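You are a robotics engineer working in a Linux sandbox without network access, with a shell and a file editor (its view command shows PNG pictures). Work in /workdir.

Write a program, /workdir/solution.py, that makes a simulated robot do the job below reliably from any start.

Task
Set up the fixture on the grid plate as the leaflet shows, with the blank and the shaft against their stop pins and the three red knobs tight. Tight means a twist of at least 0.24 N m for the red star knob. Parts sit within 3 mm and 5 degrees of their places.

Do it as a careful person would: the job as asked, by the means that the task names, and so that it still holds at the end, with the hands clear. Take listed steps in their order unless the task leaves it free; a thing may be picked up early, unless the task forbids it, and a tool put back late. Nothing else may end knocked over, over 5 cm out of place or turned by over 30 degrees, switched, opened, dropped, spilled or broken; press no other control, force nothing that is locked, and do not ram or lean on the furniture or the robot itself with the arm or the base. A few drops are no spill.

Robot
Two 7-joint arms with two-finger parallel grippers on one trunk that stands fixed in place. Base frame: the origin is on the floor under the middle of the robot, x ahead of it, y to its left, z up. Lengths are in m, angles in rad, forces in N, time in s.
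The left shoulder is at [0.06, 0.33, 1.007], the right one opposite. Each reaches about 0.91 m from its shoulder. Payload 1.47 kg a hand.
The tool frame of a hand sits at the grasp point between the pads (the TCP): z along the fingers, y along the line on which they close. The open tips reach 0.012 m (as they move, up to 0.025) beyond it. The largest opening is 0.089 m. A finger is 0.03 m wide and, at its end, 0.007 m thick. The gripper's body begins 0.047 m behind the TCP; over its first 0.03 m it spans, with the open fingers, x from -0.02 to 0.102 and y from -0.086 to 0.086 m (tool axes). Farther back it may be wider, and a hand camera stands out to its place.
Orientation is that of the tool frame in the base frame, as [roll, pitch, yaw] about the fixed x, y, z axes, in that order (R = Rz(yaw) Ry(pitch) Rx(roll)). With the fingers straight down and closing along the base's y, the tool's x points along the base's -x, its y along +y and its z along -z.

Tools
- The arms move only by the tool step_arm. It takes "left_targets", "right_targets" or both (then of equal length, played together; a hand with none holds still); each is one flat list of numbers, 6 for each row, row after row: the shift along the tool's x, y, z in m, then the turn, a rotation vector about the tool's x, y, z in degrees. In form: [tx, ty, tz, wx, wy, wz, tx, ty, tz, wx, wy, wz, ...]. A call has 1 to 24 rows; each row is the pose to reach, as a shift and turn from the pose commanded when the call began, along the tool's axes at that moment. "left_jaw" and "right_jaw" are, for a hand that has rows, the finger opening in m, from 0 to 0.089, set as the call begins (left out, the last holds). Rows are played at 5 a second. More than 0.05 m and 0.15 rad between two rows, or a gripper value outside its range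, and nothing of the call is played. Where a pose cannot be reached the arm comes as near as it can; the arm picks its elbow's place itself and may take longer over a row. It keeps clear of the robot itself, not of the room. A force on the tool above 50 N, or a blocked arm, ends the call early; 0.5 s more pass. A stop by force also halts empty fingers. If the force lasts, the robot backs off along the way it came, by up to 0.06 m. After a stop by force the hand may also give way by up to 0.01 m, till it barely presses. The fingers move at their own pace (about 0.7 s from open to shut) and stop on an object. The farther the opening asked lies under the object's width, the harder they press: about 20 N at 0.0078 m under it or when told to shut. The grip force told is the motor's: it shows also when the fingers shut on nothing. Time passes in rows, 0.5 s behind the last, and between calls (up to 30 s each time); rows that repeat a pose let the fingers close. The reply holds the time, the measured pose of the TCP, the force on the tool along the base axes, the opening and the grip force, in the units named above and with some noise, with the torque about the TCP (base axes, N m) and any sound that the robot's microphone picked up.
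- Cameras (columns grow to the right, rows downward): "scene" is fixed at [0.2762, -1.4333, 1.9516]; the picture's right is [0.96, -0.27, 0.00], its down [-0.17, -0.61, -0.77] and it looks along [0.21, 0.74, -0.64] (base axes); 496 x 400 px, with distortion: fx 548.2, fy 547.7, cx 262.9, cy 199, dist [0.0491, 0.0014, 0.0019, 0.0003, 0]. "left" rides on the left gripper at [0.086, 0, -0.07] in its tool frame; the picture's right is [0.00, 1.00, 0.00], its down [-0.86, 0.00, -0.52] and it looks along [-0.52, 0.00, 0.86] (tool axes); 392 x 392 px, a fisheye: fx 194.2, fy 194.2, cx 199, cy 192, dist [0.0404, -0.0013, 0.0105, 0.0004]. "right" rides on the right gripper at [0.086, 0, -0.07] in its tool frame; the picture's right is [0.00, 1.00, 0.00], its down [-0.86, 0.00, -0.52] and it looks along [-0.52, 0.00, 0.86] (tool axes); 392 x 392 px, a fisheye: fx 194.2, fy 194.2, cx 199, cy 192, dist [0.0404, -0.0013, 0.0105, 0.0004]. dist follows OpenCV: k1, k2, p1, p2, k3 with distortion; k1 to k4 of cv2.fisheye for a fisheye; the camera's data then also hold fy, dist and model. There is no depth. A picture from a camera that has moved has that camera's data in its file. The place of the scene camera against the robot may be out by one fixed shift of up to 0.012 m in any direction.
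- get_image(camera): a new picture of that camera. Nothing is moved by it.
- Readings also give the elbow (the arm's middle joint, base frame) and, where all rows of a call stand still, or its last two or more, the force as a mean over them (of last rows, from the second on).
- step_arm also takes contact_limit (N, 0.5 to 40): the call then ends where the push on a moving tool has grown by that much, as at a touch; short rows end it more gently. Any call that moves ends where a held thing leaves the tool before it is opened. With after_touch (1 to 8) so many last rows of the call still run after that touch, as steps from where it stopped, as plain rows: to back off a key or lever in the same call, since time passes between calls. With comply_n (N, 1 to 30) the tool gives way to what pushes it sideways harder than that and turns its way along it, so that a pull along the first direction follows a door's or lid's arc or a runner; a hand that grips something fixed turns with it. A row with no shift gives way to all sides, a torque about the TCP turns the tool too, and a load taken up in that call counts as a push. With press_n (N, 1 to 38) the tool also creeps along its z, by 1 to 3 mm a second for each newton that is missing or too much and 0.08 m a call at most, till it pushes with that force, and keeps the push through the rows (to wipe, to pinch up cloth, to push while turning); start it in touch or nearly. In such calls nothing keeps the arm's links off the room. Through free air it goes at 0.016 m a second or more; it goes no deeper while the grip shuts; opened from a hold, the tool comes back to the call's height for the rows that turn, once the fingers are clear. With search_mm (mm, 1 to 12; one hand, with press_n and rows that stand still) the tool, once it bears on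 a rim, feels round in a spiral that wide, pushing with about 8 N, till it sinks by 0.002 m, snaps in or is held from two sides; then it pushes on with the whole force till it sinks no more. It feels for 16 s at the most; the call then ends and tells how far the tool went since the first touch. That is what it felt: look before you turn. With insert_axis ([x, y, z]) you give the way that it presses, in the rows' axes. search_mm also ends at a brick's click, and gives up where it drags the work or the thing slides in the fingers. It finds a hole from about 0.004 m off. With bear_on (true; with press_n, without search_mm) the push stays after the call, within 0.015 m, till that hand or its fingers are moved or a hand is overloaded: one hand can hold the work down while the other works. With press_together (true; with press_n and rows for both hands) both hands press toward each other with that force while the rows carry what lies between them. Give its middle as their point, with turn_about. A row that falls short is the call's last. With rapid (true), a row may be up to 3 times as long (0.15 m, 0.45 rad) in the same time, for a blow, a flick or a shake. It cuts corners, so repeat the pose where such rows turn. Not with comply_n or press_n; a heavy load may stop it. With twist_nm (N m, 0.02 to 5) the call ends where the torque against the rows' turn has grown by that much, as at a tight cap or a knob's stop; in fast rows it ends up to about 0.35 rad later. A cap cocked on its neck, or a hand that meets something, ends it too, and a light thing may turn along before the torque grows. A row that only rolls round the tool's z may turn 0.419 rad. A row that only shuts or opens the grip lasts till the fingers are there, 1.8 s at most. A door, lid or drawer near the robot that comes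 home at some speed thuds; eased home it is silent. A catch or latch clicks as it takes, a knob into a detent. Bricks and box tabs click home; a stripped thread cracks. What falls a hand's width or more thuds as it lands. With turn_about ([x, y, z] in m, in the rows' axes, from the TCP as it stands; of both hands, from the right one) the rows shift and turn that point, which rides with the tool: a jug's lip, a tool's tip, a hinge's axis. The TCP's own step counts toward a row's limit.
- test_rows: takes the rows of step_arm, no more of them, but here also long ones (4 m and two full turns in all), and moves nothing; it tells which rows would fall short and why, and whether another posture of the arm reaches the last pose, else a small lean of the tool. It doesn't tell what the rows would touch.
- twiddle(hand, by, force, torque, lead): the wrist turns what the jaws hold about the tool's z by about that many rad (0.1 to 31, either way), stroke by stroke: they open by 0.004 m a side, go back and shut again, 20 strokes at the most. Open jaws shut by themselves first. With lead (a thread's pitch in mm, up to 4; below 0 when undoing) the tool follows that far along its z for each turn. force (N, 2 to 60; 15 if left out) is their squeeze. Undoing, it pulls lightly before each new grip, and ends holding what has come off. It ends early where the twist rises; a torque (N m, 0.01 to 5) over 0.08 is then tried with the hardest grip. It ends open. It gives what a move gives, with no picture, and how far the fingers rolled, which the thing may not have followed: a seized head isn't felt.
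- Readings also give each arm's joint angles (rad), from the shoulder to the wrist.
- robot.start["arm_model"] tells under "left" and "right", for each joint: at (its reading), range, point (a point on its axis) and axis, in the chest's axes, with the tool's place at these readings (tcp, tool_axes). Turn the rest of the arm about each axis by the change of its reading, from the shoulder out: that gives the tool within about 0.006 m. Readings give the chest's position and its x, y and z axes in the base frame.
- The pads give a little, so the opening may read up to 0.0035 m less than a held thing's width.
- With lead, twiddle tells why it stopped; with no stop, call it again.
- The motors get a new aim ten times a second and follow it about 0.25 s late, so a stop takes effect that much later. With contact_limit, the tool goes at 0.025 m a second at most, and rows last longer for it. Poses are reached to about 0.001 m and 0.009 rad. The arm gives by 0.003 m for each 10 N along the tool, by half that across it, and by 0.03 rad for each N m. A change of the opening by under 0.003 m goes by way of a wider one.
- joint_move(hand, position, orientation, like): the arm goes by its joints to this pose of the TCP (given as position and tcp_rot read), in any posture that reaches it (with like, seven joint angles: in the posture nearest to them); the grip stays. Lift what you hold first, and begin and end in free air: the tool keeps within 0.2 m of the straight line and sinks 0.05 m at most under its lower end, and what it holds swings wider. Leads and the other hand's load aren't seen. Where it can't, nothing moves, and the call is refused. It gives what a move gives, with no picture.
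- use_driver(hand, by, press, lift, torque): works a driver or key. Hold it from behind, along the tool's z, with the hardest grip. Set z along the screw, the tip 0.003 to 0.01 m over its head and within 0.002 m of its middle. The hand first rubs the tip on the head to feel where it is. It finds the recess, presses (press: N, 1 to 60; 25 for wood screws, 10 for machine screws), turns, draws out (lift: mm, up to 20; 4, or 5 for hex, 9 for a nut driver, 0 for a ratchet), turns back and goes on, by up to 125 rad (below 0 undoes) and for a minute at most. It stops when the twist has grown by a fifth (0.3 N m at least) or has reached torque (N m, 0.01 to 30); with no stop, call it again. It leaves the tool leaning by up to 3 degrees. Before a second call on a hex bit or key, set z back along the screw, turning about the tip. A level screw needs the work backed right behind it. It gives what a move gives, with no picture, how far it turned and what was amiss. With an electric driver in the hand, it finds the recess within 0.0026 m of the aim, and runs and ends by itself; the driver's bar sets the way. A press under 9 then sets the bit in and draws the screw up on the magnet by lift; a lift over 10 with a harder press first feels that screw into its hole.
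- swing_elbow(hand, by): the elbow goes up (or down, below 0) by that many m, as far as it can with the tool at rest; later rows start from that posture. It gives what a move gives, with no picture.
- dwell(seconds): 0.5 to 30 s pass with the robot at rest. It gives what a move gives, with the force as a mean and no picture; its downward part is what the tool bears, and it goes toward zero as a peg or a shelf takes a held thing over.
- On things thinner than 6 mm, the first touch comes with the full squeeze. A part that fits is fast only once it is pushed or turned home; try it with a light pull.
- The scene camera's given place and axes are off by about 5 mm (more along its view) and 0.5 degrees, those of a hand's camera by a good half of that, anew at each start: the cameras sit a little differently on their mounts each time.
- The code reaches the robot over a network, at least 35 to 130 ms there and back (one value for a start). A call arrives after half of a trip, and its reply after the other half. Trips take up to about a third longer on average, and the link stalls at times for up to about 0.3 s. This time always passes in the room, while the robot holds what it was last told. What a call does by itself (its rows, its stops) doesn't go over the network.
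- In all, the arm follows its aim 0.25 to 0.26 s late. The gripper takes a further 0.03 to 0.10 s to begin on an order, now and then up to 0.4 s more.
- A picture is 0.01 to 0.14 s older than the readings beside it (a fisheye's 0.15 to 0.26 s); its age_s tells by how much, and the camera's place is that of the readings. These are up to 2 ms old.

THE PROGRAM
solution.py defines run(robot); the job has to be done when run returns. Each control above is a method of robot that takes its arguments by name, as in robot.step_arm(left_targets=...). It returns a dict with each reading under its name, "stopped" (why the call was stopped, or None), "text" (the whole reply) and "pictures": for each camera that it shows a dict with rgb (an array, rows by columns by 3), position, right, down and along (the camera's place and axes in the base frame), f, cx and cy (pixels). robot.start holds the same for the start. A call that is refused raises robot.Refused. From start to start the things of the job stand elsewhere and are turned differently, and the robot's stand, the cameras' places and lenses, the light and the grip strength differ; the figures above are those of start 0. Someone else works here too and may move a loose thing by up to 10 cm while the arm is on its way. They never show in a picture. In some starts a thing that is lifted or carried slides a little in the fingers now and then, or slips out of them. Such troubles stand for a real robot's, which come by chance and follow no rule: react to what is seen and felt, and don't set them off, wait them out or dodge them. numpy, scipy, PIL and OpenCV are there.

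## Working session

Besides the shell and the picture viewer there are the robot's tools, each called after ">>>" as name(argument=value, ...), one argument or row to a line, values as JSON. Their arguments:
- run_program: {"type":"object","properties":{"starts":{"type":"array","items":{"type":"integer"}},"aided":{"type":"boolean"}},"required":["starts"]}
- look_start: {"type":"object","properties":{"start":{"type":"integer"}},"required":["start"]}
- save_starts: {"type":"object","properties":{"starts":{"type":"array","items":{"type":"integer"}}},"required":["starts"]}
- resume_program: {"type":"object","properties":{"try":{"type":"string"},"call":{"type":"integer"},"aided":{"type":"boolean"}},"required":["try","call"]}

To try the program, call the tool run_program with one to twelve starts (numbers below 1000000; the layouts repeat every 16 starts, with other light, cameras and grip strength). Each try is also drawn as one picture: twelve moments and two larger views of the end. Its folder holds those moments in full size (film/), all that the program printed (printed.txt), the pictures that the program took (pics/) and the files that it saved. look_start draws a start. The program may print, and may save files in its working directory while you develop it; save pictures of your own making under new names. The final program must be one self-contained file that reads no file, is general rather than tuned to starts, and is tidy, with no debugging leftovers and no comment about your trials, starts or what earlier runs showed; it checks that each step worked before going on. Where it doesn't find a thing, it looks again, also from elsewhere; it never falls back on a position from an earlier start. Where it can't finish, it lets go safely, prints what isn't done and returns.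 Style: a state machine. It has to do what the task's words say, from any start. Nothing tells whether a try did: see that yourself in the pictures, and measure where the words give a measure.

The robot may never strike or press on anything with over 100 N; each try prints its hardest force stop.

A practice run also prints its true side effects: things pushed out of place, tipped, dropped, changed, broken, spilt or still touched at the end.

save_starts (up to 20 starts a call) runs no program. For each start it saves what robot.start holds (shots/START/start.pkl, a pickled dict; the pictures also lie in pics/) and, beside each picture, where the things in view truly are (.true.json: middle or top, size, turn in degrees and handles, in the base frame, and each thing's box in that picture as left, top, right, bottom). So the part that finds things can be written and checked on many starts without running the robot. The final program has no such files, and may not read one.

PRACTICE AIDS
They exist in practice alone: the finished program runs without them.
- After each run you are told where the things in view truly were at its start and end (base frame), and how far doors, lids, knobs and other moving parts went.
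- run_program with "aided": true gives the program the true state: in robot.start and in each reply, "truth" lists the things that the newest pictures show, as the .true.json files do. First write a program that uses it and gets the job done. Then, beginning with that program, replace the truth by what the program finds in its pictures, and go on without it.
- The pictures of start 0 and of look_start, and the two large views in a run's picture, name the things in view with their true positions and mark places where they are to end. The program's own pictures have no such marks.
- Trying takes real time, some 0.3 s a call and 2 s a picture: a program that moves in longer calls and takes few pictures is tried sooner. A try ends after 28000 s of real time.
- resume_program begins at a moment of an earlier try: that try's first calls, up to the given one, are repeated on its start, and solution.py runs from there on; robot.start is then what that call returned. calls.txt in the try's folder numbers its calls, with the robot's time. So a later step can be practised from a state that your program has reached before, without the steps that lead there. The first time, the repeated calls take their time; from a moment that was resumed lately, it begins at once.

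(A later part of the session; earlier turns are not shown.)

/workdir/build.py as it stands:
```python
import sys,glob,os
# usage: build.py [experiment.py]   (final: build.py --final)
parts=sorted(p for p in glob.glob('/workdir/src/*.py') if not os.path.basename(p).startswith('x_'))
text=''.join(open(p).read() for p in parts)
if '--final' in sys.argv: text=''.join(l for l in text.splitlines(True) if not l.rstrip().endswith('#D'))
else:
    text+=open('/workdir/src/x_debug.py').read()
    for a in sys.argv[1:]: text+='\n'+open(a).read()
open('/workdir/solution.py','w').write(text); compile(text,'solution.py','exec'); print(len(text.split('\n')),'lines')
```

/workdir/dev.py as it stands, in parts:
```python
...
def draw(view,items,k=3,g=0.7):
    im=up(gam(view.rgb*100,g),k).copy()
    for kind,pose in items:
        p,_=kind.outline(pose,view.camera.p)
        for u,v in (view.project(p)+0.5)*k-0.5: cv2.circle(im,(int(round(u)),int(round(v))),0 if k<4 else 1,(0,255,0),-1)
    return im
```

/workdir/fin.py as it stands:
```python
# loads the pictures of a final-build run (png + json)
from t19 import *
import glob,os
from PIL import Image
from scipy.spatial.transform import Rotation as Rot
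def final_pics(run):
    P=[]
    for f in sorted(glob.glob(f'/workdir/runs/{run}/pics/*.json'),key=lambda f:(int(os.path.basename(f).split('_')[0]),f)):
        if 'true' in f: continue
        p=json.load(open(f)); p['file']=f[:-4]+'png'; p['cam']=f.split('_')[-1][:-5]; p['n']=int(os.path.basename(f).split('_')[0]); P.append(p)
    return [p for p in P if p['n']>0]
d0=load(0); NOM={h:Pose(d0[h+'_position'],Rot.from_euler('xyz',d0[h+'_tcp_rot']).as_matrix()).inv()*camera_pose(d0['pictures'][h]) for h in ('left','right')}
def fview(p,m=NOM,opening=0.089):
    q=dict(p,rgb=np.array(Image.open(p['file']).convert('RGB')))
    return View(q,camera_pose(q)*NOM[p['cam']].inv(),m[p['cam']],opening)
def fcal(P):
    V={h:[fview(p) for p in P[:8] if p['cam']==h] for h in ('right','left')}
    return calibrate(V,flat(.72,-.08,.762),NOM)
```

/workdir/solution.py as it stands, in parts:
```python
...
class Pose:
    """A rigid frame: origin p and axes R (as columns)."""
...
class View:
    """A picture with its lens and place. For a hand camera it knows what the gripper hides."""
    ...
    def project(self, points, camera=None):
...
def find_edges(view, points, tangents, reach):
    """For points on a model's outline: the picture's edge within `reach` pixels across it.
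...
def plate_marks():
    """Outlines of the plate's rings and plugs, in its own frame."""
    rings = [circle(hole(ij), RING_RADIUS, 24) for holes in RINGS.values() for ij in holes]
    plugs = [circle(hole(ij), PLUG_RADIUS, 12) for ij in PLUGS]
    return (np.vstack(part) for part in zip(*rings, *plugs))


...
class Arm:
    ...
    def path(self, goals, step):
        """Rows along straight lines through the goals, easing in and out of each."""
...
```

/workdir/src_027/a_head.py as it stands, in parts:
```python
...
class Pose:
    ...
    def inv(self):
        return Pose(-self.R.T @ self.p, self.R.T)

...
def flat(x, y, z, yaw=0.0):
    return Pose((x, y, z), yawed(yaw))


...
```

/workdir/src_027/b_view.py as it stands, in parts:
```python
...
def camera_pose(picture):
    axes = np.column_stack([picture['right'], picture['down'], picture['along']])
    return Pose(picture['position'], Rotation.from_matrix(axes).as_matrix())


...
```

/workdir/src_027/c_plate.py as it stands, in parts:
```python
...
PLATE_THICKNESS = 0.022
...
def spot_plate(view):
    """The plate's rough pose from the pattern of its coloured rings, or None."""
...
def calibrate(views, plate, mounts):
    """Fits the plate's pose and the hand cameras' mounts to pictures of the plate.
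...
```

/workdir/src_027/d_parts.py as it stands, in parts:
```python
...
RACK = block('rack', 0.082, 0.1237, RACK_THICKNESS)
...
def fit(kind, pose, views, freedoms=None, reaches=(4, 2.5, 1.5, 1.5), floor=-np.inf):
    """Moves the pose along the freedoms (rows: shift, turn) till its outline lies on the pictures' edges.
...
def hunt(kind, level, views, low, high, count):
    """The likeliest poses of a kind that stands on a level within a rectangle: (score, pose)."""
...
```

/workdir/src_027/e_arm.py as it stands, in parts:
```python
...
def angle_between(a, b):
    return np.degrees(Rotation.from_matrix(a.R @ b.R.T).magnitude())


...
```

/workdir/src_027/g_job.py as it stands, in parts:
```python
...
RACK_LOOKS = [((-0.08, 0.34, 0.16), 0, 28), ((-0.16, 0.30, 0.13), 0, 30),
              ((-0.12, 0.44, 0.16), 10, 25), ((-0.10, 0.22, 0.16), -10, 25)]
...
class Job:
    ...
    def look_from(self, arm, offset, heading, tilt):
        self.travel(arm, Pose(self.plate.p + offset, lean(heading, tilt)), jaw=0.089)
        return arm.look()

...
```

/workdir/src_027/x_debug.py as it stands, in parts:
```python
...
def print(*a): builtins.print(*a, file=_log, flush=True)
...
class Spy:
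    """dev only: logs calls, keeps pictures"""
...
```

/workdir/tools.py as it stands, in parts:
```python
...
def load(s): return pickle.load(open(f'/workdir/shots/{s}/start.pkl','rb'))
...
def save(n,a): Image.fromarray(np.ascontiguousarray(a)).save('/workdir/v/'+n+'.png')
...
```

View /workdir/v/a.png

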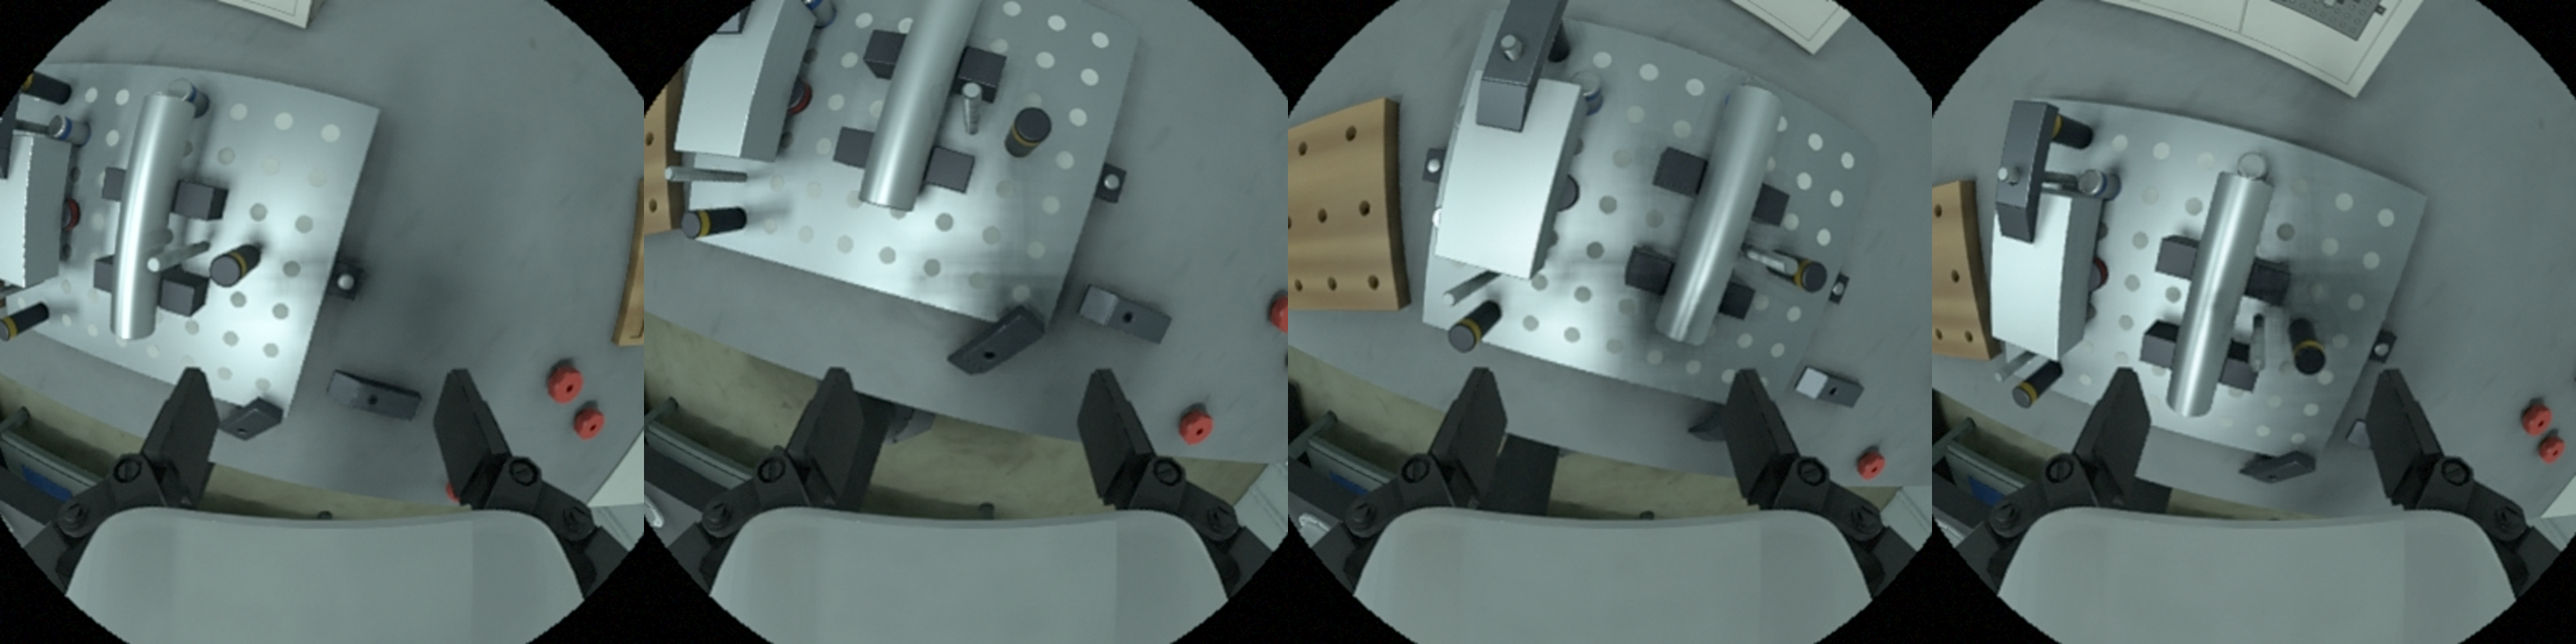

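```bash
cd /workdir && cat > t36.py <<'E'
from fin import *
P=final_pics('027_start127')
V={h:[fview(p) for p in P[:8] if p['cam']==h] for h in ('right','left')}
for h in V:
    for v in V[h]:
        r=spot_plate(v); builtins.print(h,r and (r.p,r.yaw))
rough = spot_plate(V['right'][0]) or spot_plate(V['left'][0])
plate,mounts,mis=calibrate(V,rough,NOM); builtins.print(plate.p,plate.yaw,mis,[((NOM[h].inv()*mounts[h]).p*1000,angle_between(NOM[h],mounts[h])) for h in NOM])
low, high = plate([(-0.27, 0.13, 0), (0.18, 0.63, 0)])
for a,b in ((12,14),(14,17),(17,21),(21,25)):
    views=[fview(p,mounts) for p in P[a:b]]
    H=hunt(RACK,plate.p[2]-PLATE_THICKNESS,views,low,high,3); items=[]
    for s,pose in H:
        q,sup=fit(RACK,pose,views); builtins.print(a,round(s,2),pose.p,pose.yaw,'->',q.p,q.yaw,sup); items.append(q)
save('a',np.hstack([draw(v,[(RACK,items[0])],1) for v in views]))
for p in P[:16]: builtins.print(p['n'],p['cam'],(camera_pose(p)*NOM[p['cam']].inv()).p)
E
python3 t36.py; head -c 600 runs/027_start127/printed.txt
```

```text
right (array([ 0.724, -0.08 ,  0.762]), np.float64(-2.0))
right (array([ 0.722, -0.082,  0.762]), np.float64(0.0))
right (array([ 0.72 , -0.08 ,  0.762]), np.float64(-2.0))
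right (array([ 0.728, -0.08 ,  0.762]), np.float64(0.0))
left (array([ 0.72 , -0.078,  0.762]), np.float64(0.0))
left (array([ 0.718, -0.082,  0.762]), np.float64(0.0))
left (array([ 0.718, -0.078,  0.762]), np.float64(0.0))
left (array([ 0.718, -0.082,  0.762]), np.float64(-2.0))
[ 0.72  -0.08   0.762] -0.11179698764482505 0.13712858939528405 [(array([-0.193, -2.198, -3.428]), np.float64(0.39334789038764234)), (array([-0.568,  2.14 , -2.638]), np.float64(0.30384219745031943))]
12 0.67 [0.682 0.237 0.74 ] 9.999999999999998 -> [0.682 0.237 0.74 ] 10.639010560345593 0.7874088
12 0.44 [0.651 0.231 0.74 ] 9.999999999999998 -> [0.65  0.231 0.74 ] 10.605556008674979 0.5057576
12 0.4 [0.679 0.249 0.74 ] 9.999999999999998 -> [0.679 0.249 0.74 ] 10.680967264173423 0.50658417
14 0.7 [0.682 0.237 0.74 ] 9.999999999999998 -> [0.681 0.237 0.74 ] 10.615760170239003 0.7954299
14 0.44 [0.651 0.231 0.74 ] 9.999999999999998 -> [0.65  0.231 0.74 ] 10.546980554172034 0.52436066
14 0.42 [0.685 0.219 0.74 ] 9.999999999999998 -> [0.685 0.22  0.74 ] 10.695241492717328 0.46370995
17 0.71 [0.682 0.237 0.74 ] 9.999999999999998 -> [0.681 0.237 0.74 ] 10.519377373629482 0.7915508
17 0.44 [0.651 0.231 0.74 ] 9.999999999999998 -> [0.65  0.231 0.74 ] 10.611933036540757 0.52880585
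17 0.42 [0.684 0.225 0.74 ] 9.999999999999998 -> [0.684 0.223 0.74 ] 10.580473257967459 0.47696623
21 0.71 [0.682 0.237 0.74 ] 9.999999999999998 -> [0.681 0.237 0.74 ] 10.602815872236228 0.8050381
21 0.44 [0.651 0.231 0.74 ] 9.999999999999998 -> [0.65  0.231 0.74 ] 10.582592630306126 0.5308719
21 0.43 [0.679 0.249 0.74 ] 9.999999999999998 -> [0.679 0.249 0.74 ] 10.674559596694904 0.48952332
5 right [ 0.681 -0.092  0.923]
8 right [ 0.662 -0.073  0.9  ]
10 right [ 0.661 -0.094  0.902]
13 right [ 0.701 -0.092  0.902]
18 left [ 0.683 -0.022  0.92 ]
20 left [ 0.652 -0.004  0.901]
23 left [ 0.653 -0.002  0.903]
25 left [ 0.701 -0.022  0.901]
30 right [ 0.52  -0.338  0.912]
33 right [ 0.539 -0.483  0.912]
35 right [ 0.737 -0.443  0.909]
37 right [ 0.719 -0.322  0.914]
42 left [0.64  0.259 0.924]
45 left [0.559 0.217 0.891]
48 left [0.643 0.259 0.921]
51 left [0.562 0.218 0.892]
Trouble with the rest pad at row 1, column 3: the rack is not to be seen.
Trouble with the rest pad at row 1, column 3: the rack is not to be seen.
Trouble with the rest pad at row 1, column 3: the rack is not to be seen.
Trouble with the rest pad at row 1, column 3: the rack is not to be seen.
Trouble with the rest pad at row 1, column 3: the rack is not to be seen.
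Trouble with the rest pad at row 1, column 3: the rack is not to be seen.
Trouble with the rest pad at row 1, column 3: the rack is not to be seen.
Trouble with the rest pad at row 1, column 3: the rack is not to be seen.
Trouble 
```

```bash
cd /workdir && cat > e11.py <<'E'
class TestJob(Job):
    def survey_rack(s):
        views = [s.look_from(s.arms['left'], *look) for look in RACK_LOOKS[:2]]
        low, high = s.plate([(-0.27, 0.13, 0), (0.18, 0.63, 0)])
        builtins.print('plate', s.plate.p, s.plate.yaw, low, high, s.furniture[0].top)
        for a in s.arms.values(): builtins.print(a.name, a.opening, a.given_mount.p, a.mount.p, angle_between(a.mount, a.given_mount))
        for v in views: builtins.print('nan', np.isnan(v.rgb).any(), v.clear.mean(), v.camera.p)
        for sc, pose in hunt(RACK, s.furniture[0].top, views, low, high, 3):
            q, sup = fit(RACK, pose, views); builtins.print(round(sc, 2), q.p, q.yaw, sup)
        return None
def run(robot):
    TestJob(Spy(robot)).run()
E
python3 build.py e11.py
```

```text
2093 lines
```

>>> run_program(
  starts=[127],
  aided=true,
)

```text
start 127: the program ran to its end; ended at 84 s after 39 calls; force stops 0; side effects: none; picture: runs/028_start127/film.png
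truly, at the start (base frame, m): red-banded rest pad middle [0.605, 0.327, 0.76], turned -79.0 degrees; red-banded rest pad middle [0.615, 0.277, 0.76], turned -79.0 degrees; red-banded rest pad middle [0.624, 0.227, 0.76], turned -79.0 degrees; blue-banded stop pin middle [0.634, 0.176, 0.768], turned -79.0 degrees; blue-banded stop pin middle [0.643, 0.126, 0.768], turned -79.0 degrees; blue-banded stop pin middle [0.662, 0.338, 0.768], turned -79.0 degrees; blue-banded stop pin middle [0.672, 0.287, 0.768], turned -79.0 degrees; yellow-banded heel post middle [0.681, 0.237, 0.778], turned -79.0 degrees; yellow-banded heel post middle [0.691, 0.187, 0.778], turned -79.0 degrees; yellow-banded heel post middle [0.7, 0.137, 0.778], turned -79.0 degrees; black vee block middle [0.729, 0.307, 0.768], turned -79.0 degrees; black vee block middle [0.751, 0.19, 0.768], turned -79.0 degrees; square aluminium blank middle [0.85, -0.35, 0.758], turned -95.0 degrees; turned aluminium shaft middle [0.854, -0.516, 0.763], turned -59.0 degrees; steel strap clamp middle [0.563, -0.288, 0.746], turned -101.0 degrees; steel strap clamp middle [0.638, -0.321, 0.746], turned -104.0 degrees
truly, at the end (base frame, m): red-banded rest pad middle [0.605, 0.327, 0.76], turned -79.0 degrees; red-banded rest pad middle [0.615, 0.277, 0.76], turned -79.0 degrees; red-banded rest pad middle [0.624, 0.227, 0.76], turned -79.0 degrees; blue-banded stop pin middle [0.634, 0.176, 0.768], turned -79.0 degrees; blue-banded stop pin middle [0.643, 0.126, 0.768], turned -79.0 degrees; blue-banded stop pin middle [0.662, 0.338, 0.768], turned -79.0 degrees; blue-banded stop pin middle [0.672, 0.287, 0.768], turned -79.0 degrees; yellow-banded heel post middle [0.681, 0.237, 0.778], turned -79.0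 degrees; yellow-banded heel post middle [0.691, 0.187, 0.778], turned -79.0 degrees; yellow-banded heel post middle [0.7, 0.137, 0.778], turned -79.0 degrees; black vee block middle [0.729, 0.307, 0.768], turned -79.0 degrees; black vee block middle [0.751, 0.19, 0.768], turned -79.0 degrees; square aluminium blank middle [0.85, -0.35, 0.758], turned -95.0 degrees; turned aluminium shaft middle [0.854, -0.516, 0.763], turned -59.0 degrees; steel strap clamp middle [0.563, -0.288, 0.746], turned -101.0 degrees; steel strap clamp middle [0.638, -0.321, 0.746], turned -104.0 degrees
plate [ 0.7197 -0.0805  0.7621] -0.08871589523718802 [0.4499 0.05   0.7621] [0.9007 0.5493 0.7621] 0.7401348050152206
right 0.0888 [ 0.0859  0.0006 -0.0696] [ 0.0857  0.     -0.0729] 0.37867259298716016
left 0.089 [ 0.0865 -0.0002 -0.0695] [ 0.0751 -0.0012 -0.0702] 2.084288728060393
nan False 0.6169499687630154 [0.6735 0.2596 1.0186]
nan False 0.6169499687630154 [0.593  0.2195 0.9909]
0.48 [0.6755 0.238  0.7401] 9.201763997272502 0.3058666
0.37 [0.679  0.2165 0.7401] 9.210214893987741 0.2654391
0.32 [0.6811 0.1954 0.7401] 8.250931967758225 0.2594143
```

```bash
cd /workdir && cp sol_027.py solution.py && cat > t37.py <<'E'
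# collects the 8 plate pictures of every run -> /tmp/cal.pkl
from fin import *
out={}
for d in sorted(glob.glob('runs/02[35678]_start*')):
    run=d.split('/')[1]
    if os.path.exists(d+'/pics00.pkl'):
        f=open(d+'/pics00.pkl','rb'); P=[]
        while len(P)<14:
            try: P.append(pickle.load(f))
            except EOFError: break
        P=[p for p in P if p['tag'].startswith('find_plate')][-8:]
        nom={h:[Pose(p['state'][h+'_position'],Rot.from_euler('xyz',p['state'][h+'_tcp_rot']).as_matrix()).inv()*camera_pose(p) for p in P if p['cam']==h][0] for h in NOM}
        P=[{k:v for k,v in p.items() if k not in('state','truth')} for p in P]
    else:
        P=[dict(p,rgb=np.array(Image.open(p['file']).convert('RGB'))) for p in final_pics(run)[:8]]; nom=NOM
    if len(P)==8: out[run]=(P,{h:(m.p,m.R) for h,m in nom.items()})
pickle.dump(out,open('/tmp/cal.pkl','wb')); builtins.print(len(out))
E
python3 t37.py; cat > t38.py <<'E'
from t19 import *
D=pickle.load(open('/tmp/cal.pkl','rb'))
def views_of(run):
    P,nom=D[run]; nom={h:Pose(*m) for h,m in nom.items()}
    return {h:[View(p,camera_pose(p)*nom[h].inv(),nom[h]) for p in P if p['cam']==h] for h in ('right','left')},nom
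def share(V,plate,mounts):
    points,tangents=plate_marks(); out=[]
    for h in V:
        good=seen=0
        for v in V[h]:
            v.camera=v.tool*mounts[h]; uv=v.project(plate(points))
            f,n,w=find_edges(v,plate(points),tangents@plate.R.T,1.5)
            good+=np.sum(w*(np.abs(np.sum((f-uv)*n,1))<0.7)); seen+=np.sum(w)
        out.append(good/seen)
    return np.round(out,2)
if __name__=='__main__':
  for run in list(D)[int(sys.argv[1])::2]:
    V,nom=views_of(run); t0=time.time()
    G=[spot_plate(v) for h in V for v in V[h]]; dt=time.time()-t0; ok=[x for x in G if x]
    med=np.median([[*x.p[:2],x.yaw] for x in ok],0); mean=np.mean([[*x.p[:2],x.yaw] for x in ok],0)
    plate,m,mis=calibrate(V,G[0] or G[4],nom)
    builtins.print(run[:3],run[9:],len(ok),'first',np.round([*(ok[0].p[:2]-[.72,-.08])*1000,ok[0].yaw]),'med',np.round((med-[.72,-.08,0])*[1000,1000,1],1),'spread',np.round(np.ptp([[*x.p[:2]*1000,x.yaw] for x in ok],axis=0)),'|',np.round((plate.p-[.72,-.08,.762])*1000,1),round(mis,2),share(V,plate,m),[(round(float(np.linalg.norm(m[h].p-nom[h].p))*1000,1),round(float(angle_between(m[h],nom[h])),1)) for h in V],'%.0f+%.0fs'%(dt,time.time()-t0-dt),flush=True)
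E
(OMP_NUM_THREADS=1 python3 t38.py 0 > /tmp/c0.txt & OMP_NUM_THREADS=1 python3 t38.py 1 > /tmp/c1.txt; wait); sort /tmp/c0.txt /tmp/c1.txt
```

```text
47
023 100 8 first [2. 0. 0.] med [ 2. -3.  0.] spread [8. 8. 2.] | [-0.3 -0.3  0. ] 0.15 [0.97 0.92] [(5.0, 0.3), (3.2, 0.6)] 3+0s
023 101 8 first [ 0. -4.  0.] med [ 1. -2.  0.] spread [8. 6. 2.] | [-0.1 -0.3 -0.5] 0.15 [0.94 0.98] [(4.1, 0.3), (2.2, 0.3)] 2+0s
023 102 8 first [ 2. -2.  0.] med [ 0. -1.  0.] spread [6. 6. 4.] | [-0.2 -0.6  0. ] 0.17 [0.96 0.97] [(2.7, 0.2), (0.7, 0.3)] 2+0s
023 103 8 first [0. 0. 0.] med [0. 0. 0.] spread [ 8. 12.  2.] | [ 0.   0.4 -0.3] 0.13 [0.99 0.98] [(3.3, 0.1), (4.6, 0.2)] 2+0s
023 104 8 first [0. 0. 0.] med [0. 0. 0.] spread [4. 4. 2.] | [-0.7 -0.1 -0. ] 0.14 [0.97 0.98] [(3.1, 0.5), (1.9, 0.2)] 2+0s
023 105 8 first [2. 4. 0.] med [-2. -1.  0.] spread [8. 8. 2.] | [-0.1 -0.2  0.1] 0.13 [0.98 0.97] [(3.6, 0.4), (5.7, 0.4)] 2+0s
023 106 8 first [-6.  4.  0.] med [0. 1. 0.] spread [ 8. 12.  2.] | [-0.8  0.3 -0. ] 0.13 [0.93 0.98] [(5.9, 0.2), (3.5, 0.3)] 2+0s
023 107 8 first [4. 2. 0.] med [ 1. -4. -1.] spread [10. 10.  2.] | [-0.3 -0.3 -0.1] 0.15 [0.98 0.94] [(6.2, 0.3), (3.0, 0.7)] 2+0s
023 108 8 first [ 2.  4. -2.] med [-1.  1. -2.] spread [10.  8.  2.] | [-0.1 -0.6  0. ] 0.13 [0.97 0.98] [(4.6, 0.2), (6.6, 0.3)] 2+0s
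023 109 8 first [ 0. -2.  0.] med [ 0. -2.  0.] spread [6. 4. 2.] | [ 0.3 -0.5 -0.5] 0.15 [0.98 0.96] [(2.1, 0.4), (0.9, 0.0)] 2+0s
023 110 8 first [2. 0. 0.] med [-1. -1.  0.] spread [10.  4.  2.] | [-0.4 -0.2 -0. ] 0.13 [0.98 0.97] [(5.0, 0.3), (6.9, 0.1)] 2+0s
023 111 8 first [-4.  2. -2.] med [-2.  2.  0.] spread [ 6. 12.  2.] | [-0.   0.6 -0.1] 0.12 [0.97 0.99] [(3.7, 0.2), (2.8, 0.3)] 2+0s
025 112 8 first [-2.  0.  0.] med [-2.  0.  0.] spread [4. 6. 2.] | [ 0.1  0.5 -0.1] 0.12 [0.99 0.98] [(3.8, 0.6), (3.7, 0.3)] 2+0s
025 113 8 first [ 2.  0. -2.] med [0. 0. 0.] spread [6. 6. 2.] | [-0.2  0.9 -0. ] 0.13 [0.98 0.98] [(3.9, 0.4), (2.0, 0.2)] 2+0s
025 114 8 first [ 6. -2.  0.] med [1. 0. 0.] spread [ 8. 10.  2.] | [-0.4  0.2  0.3] 0.14 [0.93 0.98] [(4.4, 0.1), (2.1, 0.3)] 2+0s
025 115 8 first [ 0. -2.  0.] med [ 0. -2.  0.] spread [4. 6. 2.] | [-0.  -0.4  0.1] 0.13 [0.99 0.98] [(3.0, 0.2), (3.0, 0.5)] 2+0s
025 116 8 first [0. 4. 0.] med [0. 4. 0.] spread [10.  8.  2.] | [-0.5  0.6 -0.1] 0.14 [0.94 0.97] [(3.3, 0.4), (6.0, 0.2)] 2+0s
025 117 8 first [2. 0. 0.] med [2. 0. 0.] spread [ 6. 10.  2.] | [-0.2  0.7 -0.3] 0.13 [0.98 0.98] [(5.7, 0.5), (3.9, 0.2)] 2+0s
025 118 8 first [ 4. -2.  0.] med [ 0. -2.  0.] spread [ 8. 10.  2.] | [-0.1 -0.4 -0.1] 0.14 [0.98 0.97] [(3.7, 0.2), (4.0, 0.5)] 2+0s
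025 119 8 first [0. 0. 0.] med [-1. -2.  0.] spread [4. 6. 2.] | [-0.5 -0.4 -0.1] 0.16 [0.97 0.95] [(1.0, 0.2), (2.2, 0.2)] 2+0s
025 120 8 first [-2.  0. -2.] med [0. 0. 0.] spread [8. 6. 2.] | [-0.7  0.3  0.3] 0.15 [0.96 0.98] [(1.7, 0.2), (3.7, 0.3)] 2+0s
025 121 8 first [0. 2. 0.] med [ 0. -1.  0.] spread [4. 8. 2.] | [-0.5  0.  -0.1] 0.15 [0.98 0.93] [(4.0, 0.5), (1.5, 0.2)] 2+0s
025 122 8 first [ 2. -2.  0.] med [ 1. -1. -1.] spread [8. 6. 2.] | [ 0.5  0.1 -0.3] 0.13 [0.98 0.98] [(5.1, 0.1), (4.5, 0.3)] 2+0s
025 123 8 first [8. 0. 0.] med [6. 0. 0.] spread [ 8. 10.  4.] | [ 0.  -0.3  0.1] 0.13 [0.98 0.97] [(3.9, 0.5), (5.1, 0.3)] 2+0s
026 0 8 first [0. 4. 0.] med [0. 0. 0.] spread [8. 8. 2.] | [-0.  -0.5  0.1] 0.17 [0.98 0.92] [(2.4, 0.1), (3.6, 0.3)] 2+0s
026 1 8 first [ 2.  0. -2.] med [0. 0. 0.] spread [6. 6. 4.] | [-0.1  0.1 -0.2] 0.17 [0.96 0.98] [(1.0, 0.6), (9.5, 0.4)] 2+0s
026 2 8 first [ 4. -4.  2.] med [ 2. -1.  0.] spread [8. 8. 4.] | [ 0.1  0.3 -0.4] 0.12 [0.98 0.97] [(3.8, 0.4), (2.5, 0.2)] 2+0s
026 3 8 first [2. 4. 0.] med [2. 2. 0.] spread [4. 8. 2.] | [-0.6  0.8  0.3] 0.14 [0.98 0.96] [(3.6, 0.4), (1.8, 0.3)] 2+0s
026 4 8 first [ 4.  2. -2.] med [2. 0. 0.] spread [6. 8. 4.] | [ 0.7 -0.6  0.1] 0.14 [0.98 0.96] [(3.1, 0.2), (3.6, 0.3)] 2+0s
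026 5 8 first [2. 4. 0.] med [ 1. -1.  0.] spread [ 8. 14.  2.] | [-0.4  0.5  0. ] 0.12 [0.98 0.98] [(2.6, 0.6), (6.1, 0.3)] 2+0s
026 6 8 first [2. 4. 0.] med [-3.  0.  0.] spread [10. 10.  2.] | [-0.6 -0.3  0.1] 0.17 [0.95 0.92] [(5.2, 0.4), (4.6, 0.3)] 2+0s
026 7 8 first [0. 0. 0.] med [-1.  0.  0.] spread [8. 6. 2.] | [-0.5  0.2 -0.3] 0.14 [0.98 0.97] [(5.9, 0.3), (8.7, 0.2)] 2+0s
026 8 8 first [4. 0. 0.] med [ 0. -2.  0.] spread [8. 6. 2.] | [-0.4  0.2  0.2] 0.13 [0.97 0.98] [(3.2, 0.5), (0.6, 0.2)] 2+0s
026 9 8 first [ 0.  0. -2.] med [ 2. -2. -1.] spread [6. 8. 2.] | [-0.2 -0.1 -0.1] 0.13 [0.98 0.97] [(4.7, 0.4), (6.6, 0.2)] 2+0s
027 124 8 first [-2. -4.  0.] med [ 0. -2.  0.] spread [10.  6.  2.] | [-0.1 -0.8 -0.2] 0.15 [0.91 0.97] [(2.3, 0.5), (2.2, 0.3)] 2+0s
027 125 8 first [ 2. -2.  0.] med [2. 0. 0.] spread [ 8. 10.  4.] | [ 0.4  0.2 -0. ] 0.13 [0.98 0.97] [(2.4, 0.3), (3.4, 0.5)] 2+0s
027 126 8 first [-4.  2.  0.] med [-1.  1.  0.] spread [8. 8. 2.] | [-1.   0.7  0.5] 0.16 [0.92 0.92] [(11.9, 0.2), (2.8, 0.3)] 2+0s
027 127 8 first [ 4.  0. -2.] med [0. 0. 0.] spread [10.  4.  2.] | [ 0.  -0.4 -0. ] 0.14 [0.98 0.98] [(3.4, 0.3), (4.1, 0.4)] 2+0s
027 128 8 first [ 0. -2.  0.] med [0. 1. 0.] spread [4. 6. 2.] | [ 0.   0.7 -0.3] 0.13 [0.98 0.92] [(2.7, 0.3), (1.6, 0.2)] 2+0s
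027 129 8 first [2. 4. 0.] med [1. 0. 0.] spread [8. 8. 2.] | [ 0.6 -0.6 -0.2] 0.15 [0.94 0.98] [(3.3, 0.4), (3.5, 0.4)] 2+0s
027 130 8 first [2. 2. 0.] med [-1.  0.  0.] spread [ 6. 10.  2.] | [ 0.   0.8 -0.4] 0.12 [0.98 0.97] [(4.2, 0.1), (6.7, 0.1)] 2+0s
027 131 8 first [-4.  2.  0.] med [-2. -2.  0.] spread [6. 8. 2.] | [-0.8 -0.2 -0.4] 0.13 [0.92 0.98] [(1.6, 0.6), (2.0, 0.3)] 2+0s
027 132 8 first [-2.  0. -2.] med [ 0. -1. -1.] spread [ 4. 10.  2.] | [-0.3  0.1 -0.1] 0.14 [0.95 0.96] [(2.3, 0.3), (5.3, 0.3)] 2+0s
027 133 8 first [0. 6. 0.] med [-1.  0.  0.] spread [ 8. 10.  2.] | [-0.3  0.3 -0.2] 0.14 [0.98 0.98] [(3.5, 0.2), (3.2, 0.2)] 2+0s
027 134 8 first [0. 2. 0.] med [-1. -2.  0.] spread [12. 10.  2.] | [-0.4 -0.4 -0.3] 0.12 [0.98 0.98] [(1.9, 0.2), (2.8, 0.2)] 2+0s
027 135 8 first [4. 2. 0.] med [ 0.  3. -1.] spread [8. 8. 2.] | [ 0.1  0.9 -0.6] 0.14 [0.98 0.94] [(3.4, 0.2), (6.3, 0.4)] 2+0s
028 127 8 first [ 6. -2.  0.] med [0. 0. 0.] spread [10.  6.  2.] | [-0.3 -0.5  0.1] 0.14 [0.98 0.51] [(3.3, 0.4), (11.6, 2.1)] 2+1s
```

```bash
cd /workdir && cat > t39.py <<'E'
from t38 import *
rng=np.random.default_rng(0)
for run in list(D)[int(sys.argv[1])::2]:
    V,nom=views_of(run)
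    G=[x for x in (spot_plate(v) for h in V for v in V[h]) if x]; med=flat(*np.median([[*x.p,x.yaw] for x in G],0))
    ref,mr,_=calibrate(V,flat(.72,-.08,.762),nom); out=[]
    for g0 in [med]+G+[flat(*(ref.p+np.r_[rng.normal(0,.005,2),0]),rng.normal(0,1.5)) for _ in range(4)]:
        plate,m,mis=calibrate(V,g0,nom)
        pts=ref([[x,y,0] for x in(-.09,.09) for y in (-.12,.12)]); q=plate([[x,y,0] for x in(-.09,.09) for y in (-.12,.12)])
        err=max(np.abs(V[h][0].project(pts,V[h][0].tool*mr[h])-V[h][0].project(q,V[h][0].tool*m[h])).max() for h in V)
        out.append((round(float(err),1),float(share(V,plate,m).min()),round(float(np.linalg.norm(plate.p-ref.p))*1000,1)))
    builtins.print(run,'med',out[0],'bad',[(k,o) for k,o in enumerate(out) if o[0]>0.3 or o[2]>0.5],flush=True)
E
(OMP_NUM_THREADS=1 timeout 500 python3 t39.py 0 > /tmp/c0.txt & OMP_NUM_THREADS=1 timeout 500 python3 t39.py 1 > /tmp/c1.txt; wait); sort /tmp/c0.txt /tmp/c1.txt | cut -c1-220
```

```text
023_start100 med (0.0, 0.9200000166893005, 0.0) bad [(5, (0.4, 0.8899999856948853, 0.2)), (7, (6.8, 0.44999998807907104, 11.6)), (11, (5.8, 0.7799999713897705, 10.1)), (12, (6.8, 0.800000011920929, 17.4))]
023_start101 med (0.0, 0.9399999976158142, 0.0) bad [(11, (9.4, 0.4399999976158142, 0.4))]
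023_start102 med (0.0, 0.9599999785423279, 0.0) bad [(9, (10.9, 0.44999998807907104, 8.3))]
023_start103 med (0.0, 0.9800000190734863, 0.0) bad [(4, (7.2, 0.7200000286102295, 0.1)), (9, (10.8, 0.5099999904632568, 16.0))]
023_start104 med (0.0, 0.9700000286102295, 0.0) bad []
023_start105 med (0.0, 0.9700000286102295, 0.0) bad []
023_start106 med (0.0, 0.9300000071525574, 0.0) bad [(4, (9.6, 0.5199999809265137, 11.0)), (7, (1.7, 0.699999988079071, 0.2)), (10, (6.8, 0.47999998927116394, 0.4)), (11, (6.7, 0.7799999713897705, 12.0)), (12, (10.4, 0.4
023_start107 med (0.0, 0.9300000071525574, 0.0) bad [(3, (6.2, 0.5199999809265137, 0.4)), (7, (7.7, 0.550000011920929, 0.3)), (8, (0.4, 0.8899999856948853, 0.2)), (10, (1.1, 0.699999988079071, 1.1)), (12, (12.4, 0.439999
023_start108 med (0.0, 0.9700000286102295, 0.0) bad [(2, (1.0, 0.7300000190734863, 1.7)), (9, (8.6, 0.49000000953674316, 10.4)), (10, (9.5, 0.4399999976158142, 0.3)), (11, (8.8, 0.47999998927116394, 0.3)), (12, (6.7, 0.5
023_start109 med (0.0, 0.9599999785423279, 0.0) bad [(9, (7.6, 0.5899999737739563, 9.0))]
023_start110 med (0.0, 0.9800000190734863, 0.0) bad [(11, (10.0, 0.5, 8.0)), (12, (10.2, 0.46000000834465027, 11.4))]
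023_start111 med (0.0, 0.9700000286102295, 0.0) bad [(4, (4.1, 0.7300000190734863, 9.1)), (11, (8.6, 0.5099999904632568, 9.1)), (12, (9.9, 0.5099999904632568, 10.4))]
025_start112 med (0.0, 0.9800000190734863, 0.0) bad [(11, (10.2, 0.5400000214576721, 12.6))]
025_start113 med (0.0, 0.9800000190734863, 0.0) bad [(10, (9.9, 0.44999998807907104, 6.9)), (11, (8.8, 0.5299999713897705, 11.7))]
025_start114 med (0.0, 0.9300000071525574, 0.0) bad [(9, (8.9, 0.46000000834465027, 3.1)), (11, (6.8, 0.5799999833106995, 12.1))]
025_start115 med (0.0, 0.9800000190734863, 0.0) bad [(9, (4.0, 0.6100000143051147, 10.9)), (11, (9.0, 0.49000000953674316, 8.0))]
025_start116 med (0.0, 0.9399999976158142, 0.0) bad [(10, (7.1, 0.550000011920929, 12.2)), (11, (8.0, 0.49000000953674316, 8.5)), (12, (6.6, 0.4699999988079071, 7.3))]
025_start117 med (0.0, 0.9800000190734863, 0.0) bad [(10, (8.1, 0.5699999928474426, 10.1)), (12, (9.4, 0.5, 10.8))]
025_start118 med (0.0, 0.9700000286102295, 0.0) bad [(2, (7.4, 0.5, 11.0)), (9, (12.4, 0.5299999713897705, 16.1))]
025_start119 med (0.0, 0.949999988079071, 0.0) bad [(9, (8.6, 0.5400000214576721, 11.5))]
025_start120 med (0.0, 0.9599999785423279, 0.0) bad [(10, (6.9, 0.46000000834465027, 0.4)), (11, (6.5, 0.5299999713897705, 0.4))]
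025_start121 med (0.0, 0.9300000071525574, 0.0) bad []
025_start122 med (0.0, 0.9800000190734863, 0.0) bad [(9, (5.0, 0.6000000238418579, 8.6)), (10, (5.5, 0.550000011920929, 8.6)), (11, (11.2, 0.5299999713897705, 14.0))]
025_start123 med (0.0, 0.9700000286102295, 0.0) bad [(11, (11.5, 0.5099999904632568, 17.5))]
026_start0 med (0.0, 0.9300000071525574, 0.0) bad []
026_start1 med (0.0, 0.9599999785423279, 0.0) bad []
026_start2 med (0.0, 0.9700000286102295, 0.0) bad [(10, (8.6, 0.5400000214576721, 13.8))]
026_start3 med (0.0, 0.9599999785423279, 0.0) bad [(10, (13.1, 0.4399999976158142, 18.0))]
026_start4 med (0.0, 0.9599999785423279, 0.0) bad [(9, (7.3, 0.49000000953674316, 6.1)), (12, (9.5, 0.47999998927116394, 12.2))]
026_start5 med (0.0, 0.9800000190734863, 0.0) bad [(4, (0.5, 0.9599999785423279, 0.4)), (8, (5.3, 0.7200000286102295, 10.1)), (9, (7.7, 0.4699999988079071, 0.2)), (12, (10.2, 0.46000000834465027, 12.6))]
026_start6 med (0.0, 0.9200000166893005, 0.0) bad [(8, (7.8, 0.46000000834465027, 0.7)), (9, (9.5, 0.5199999809265137, 0.6)), (12, (11.3, 0.46000000834465027, 13.7))]
026_start7 med (0.0, 0.9599999785423279, 0.0) bad [(11, (7.2, 0.5099999904632568, 7.0)), (12, (10.7, 0.46000000834465027, 12.3))]
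026_start8 med (0.0, 0.9700000286102295, 0.0) bad [(10, (10.5, 0.5099999904632568, 13.6)), (12, (8.0, 0.4300000071525574, 0.6))]
026_start9 med (0.0, 0.9700000286102295, 0.0) bad [(10, (9.8, 0.4699999988079071, 10.7)), (12, (5.8, 0.7200000286102295, 10.9))]
027_start124 med (0.0, 0.9100000262260437, 0.0) bad [(11, (9.8, 0.44999998807907104, 13.2))]
027_start125 med (0.0, 0.9700000286102295, 0.0) bad [(10, (11.8, 0.47999998927116394, 5.5)), (11, (9.5, 0.5400000214576721, 11.8))]
027_start126 med (0.0, 0.9200000166893005, 0.0) bad [(3, (7.3, 0.5699999928474426, 6.8)), (7, (7.0, 0.49000000953674316, 0.3)), (8, (9.0, 0.5099999904632568, 0.3)), (9, (7.4, 0.44999998807907104, 0.4)), (10, (14.7, 0.419
027_start127 med (0.0, 0.9800000190734863, 0.0) bad [(4, (9.4, 0.5299999713897705, 6.3)), (10, (12.8, 0.49000000953674316, 14.9)), (12, (7.9, 0.5799999833106995, 10.5))]
027_start128 med (0.0, 0.9200000166893005, 0.0) bad [(10, (12.9, 0.49000000953674316, 9.7)), (11, (10.7, 0.46000000834465027, 6.3)), (12, (10.7, 0.5299999713897705, 16.4))]
027_start129 med (0.0, 0.9300000071525574, 0.0) bad [(10, (12.8, 0.47999998927116394, 10.2)), (11, (10.4, 0.44999998807907104, 4.8)), (12, (11.8, 0.550000011920929, 18.1))]
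027_start130 med (0.0, 0.9700000286102295, 0.0) bad [(10, (10.1, 0.46000000834465027, 13.2)), (11, (9.9, 0.5199999809265137, 13.3))]
027_start131 med (0.0, 0.9200000166893005, 0.0) bad [(9, (8.2, 0.4699999988079071, 0.2)), (10, (6.0, 0.6200000047683716, 8.2)), (11, (9.9, 0.5299999713897705, 13.8))]
027_start132 med (0.0, 0.949999988079071, 0.0) bad [(11, (9.6, 0.550000011920929, 12.8))]
027_start133 med (0.0, 0.9800000190734863, 0.0) bad [(9, (8.7, 0.5, 0.6)), (11, (8.1, 0.49000000953674316, 13.5))]
027_start134 med (0.0, 0.9800000190734863, 0.0) bad [(7, (2.5, 0.7699999809265137, 2.5)), (8, (0.7, 0.8100000023841858, 0.2)), (10, (6.1, 0.6000000238418579, 0.3)), (11, (10.7, 0.5099999904632568, 13.2)), (12, (7.1, 0.55
027_start135 med (0.0, 0.9399999976158142, 0.0) bad [(10, (8.8, 0.47999998927116394, 8.7)), (11, (10.3, 0.5199999809265137, 13.3)), (12, (8.1, 0.6800000071525574, 5.4))]
028_start127 med (0.0, 0.9800000190734863, 0.0) bad [(1, (6.7, 0.5099999904632568, 0.3)), (10, (6.1, 0.6700000166893005, 4.1)), (11, (1.2, 0.699999988079071, 0.4))]
```

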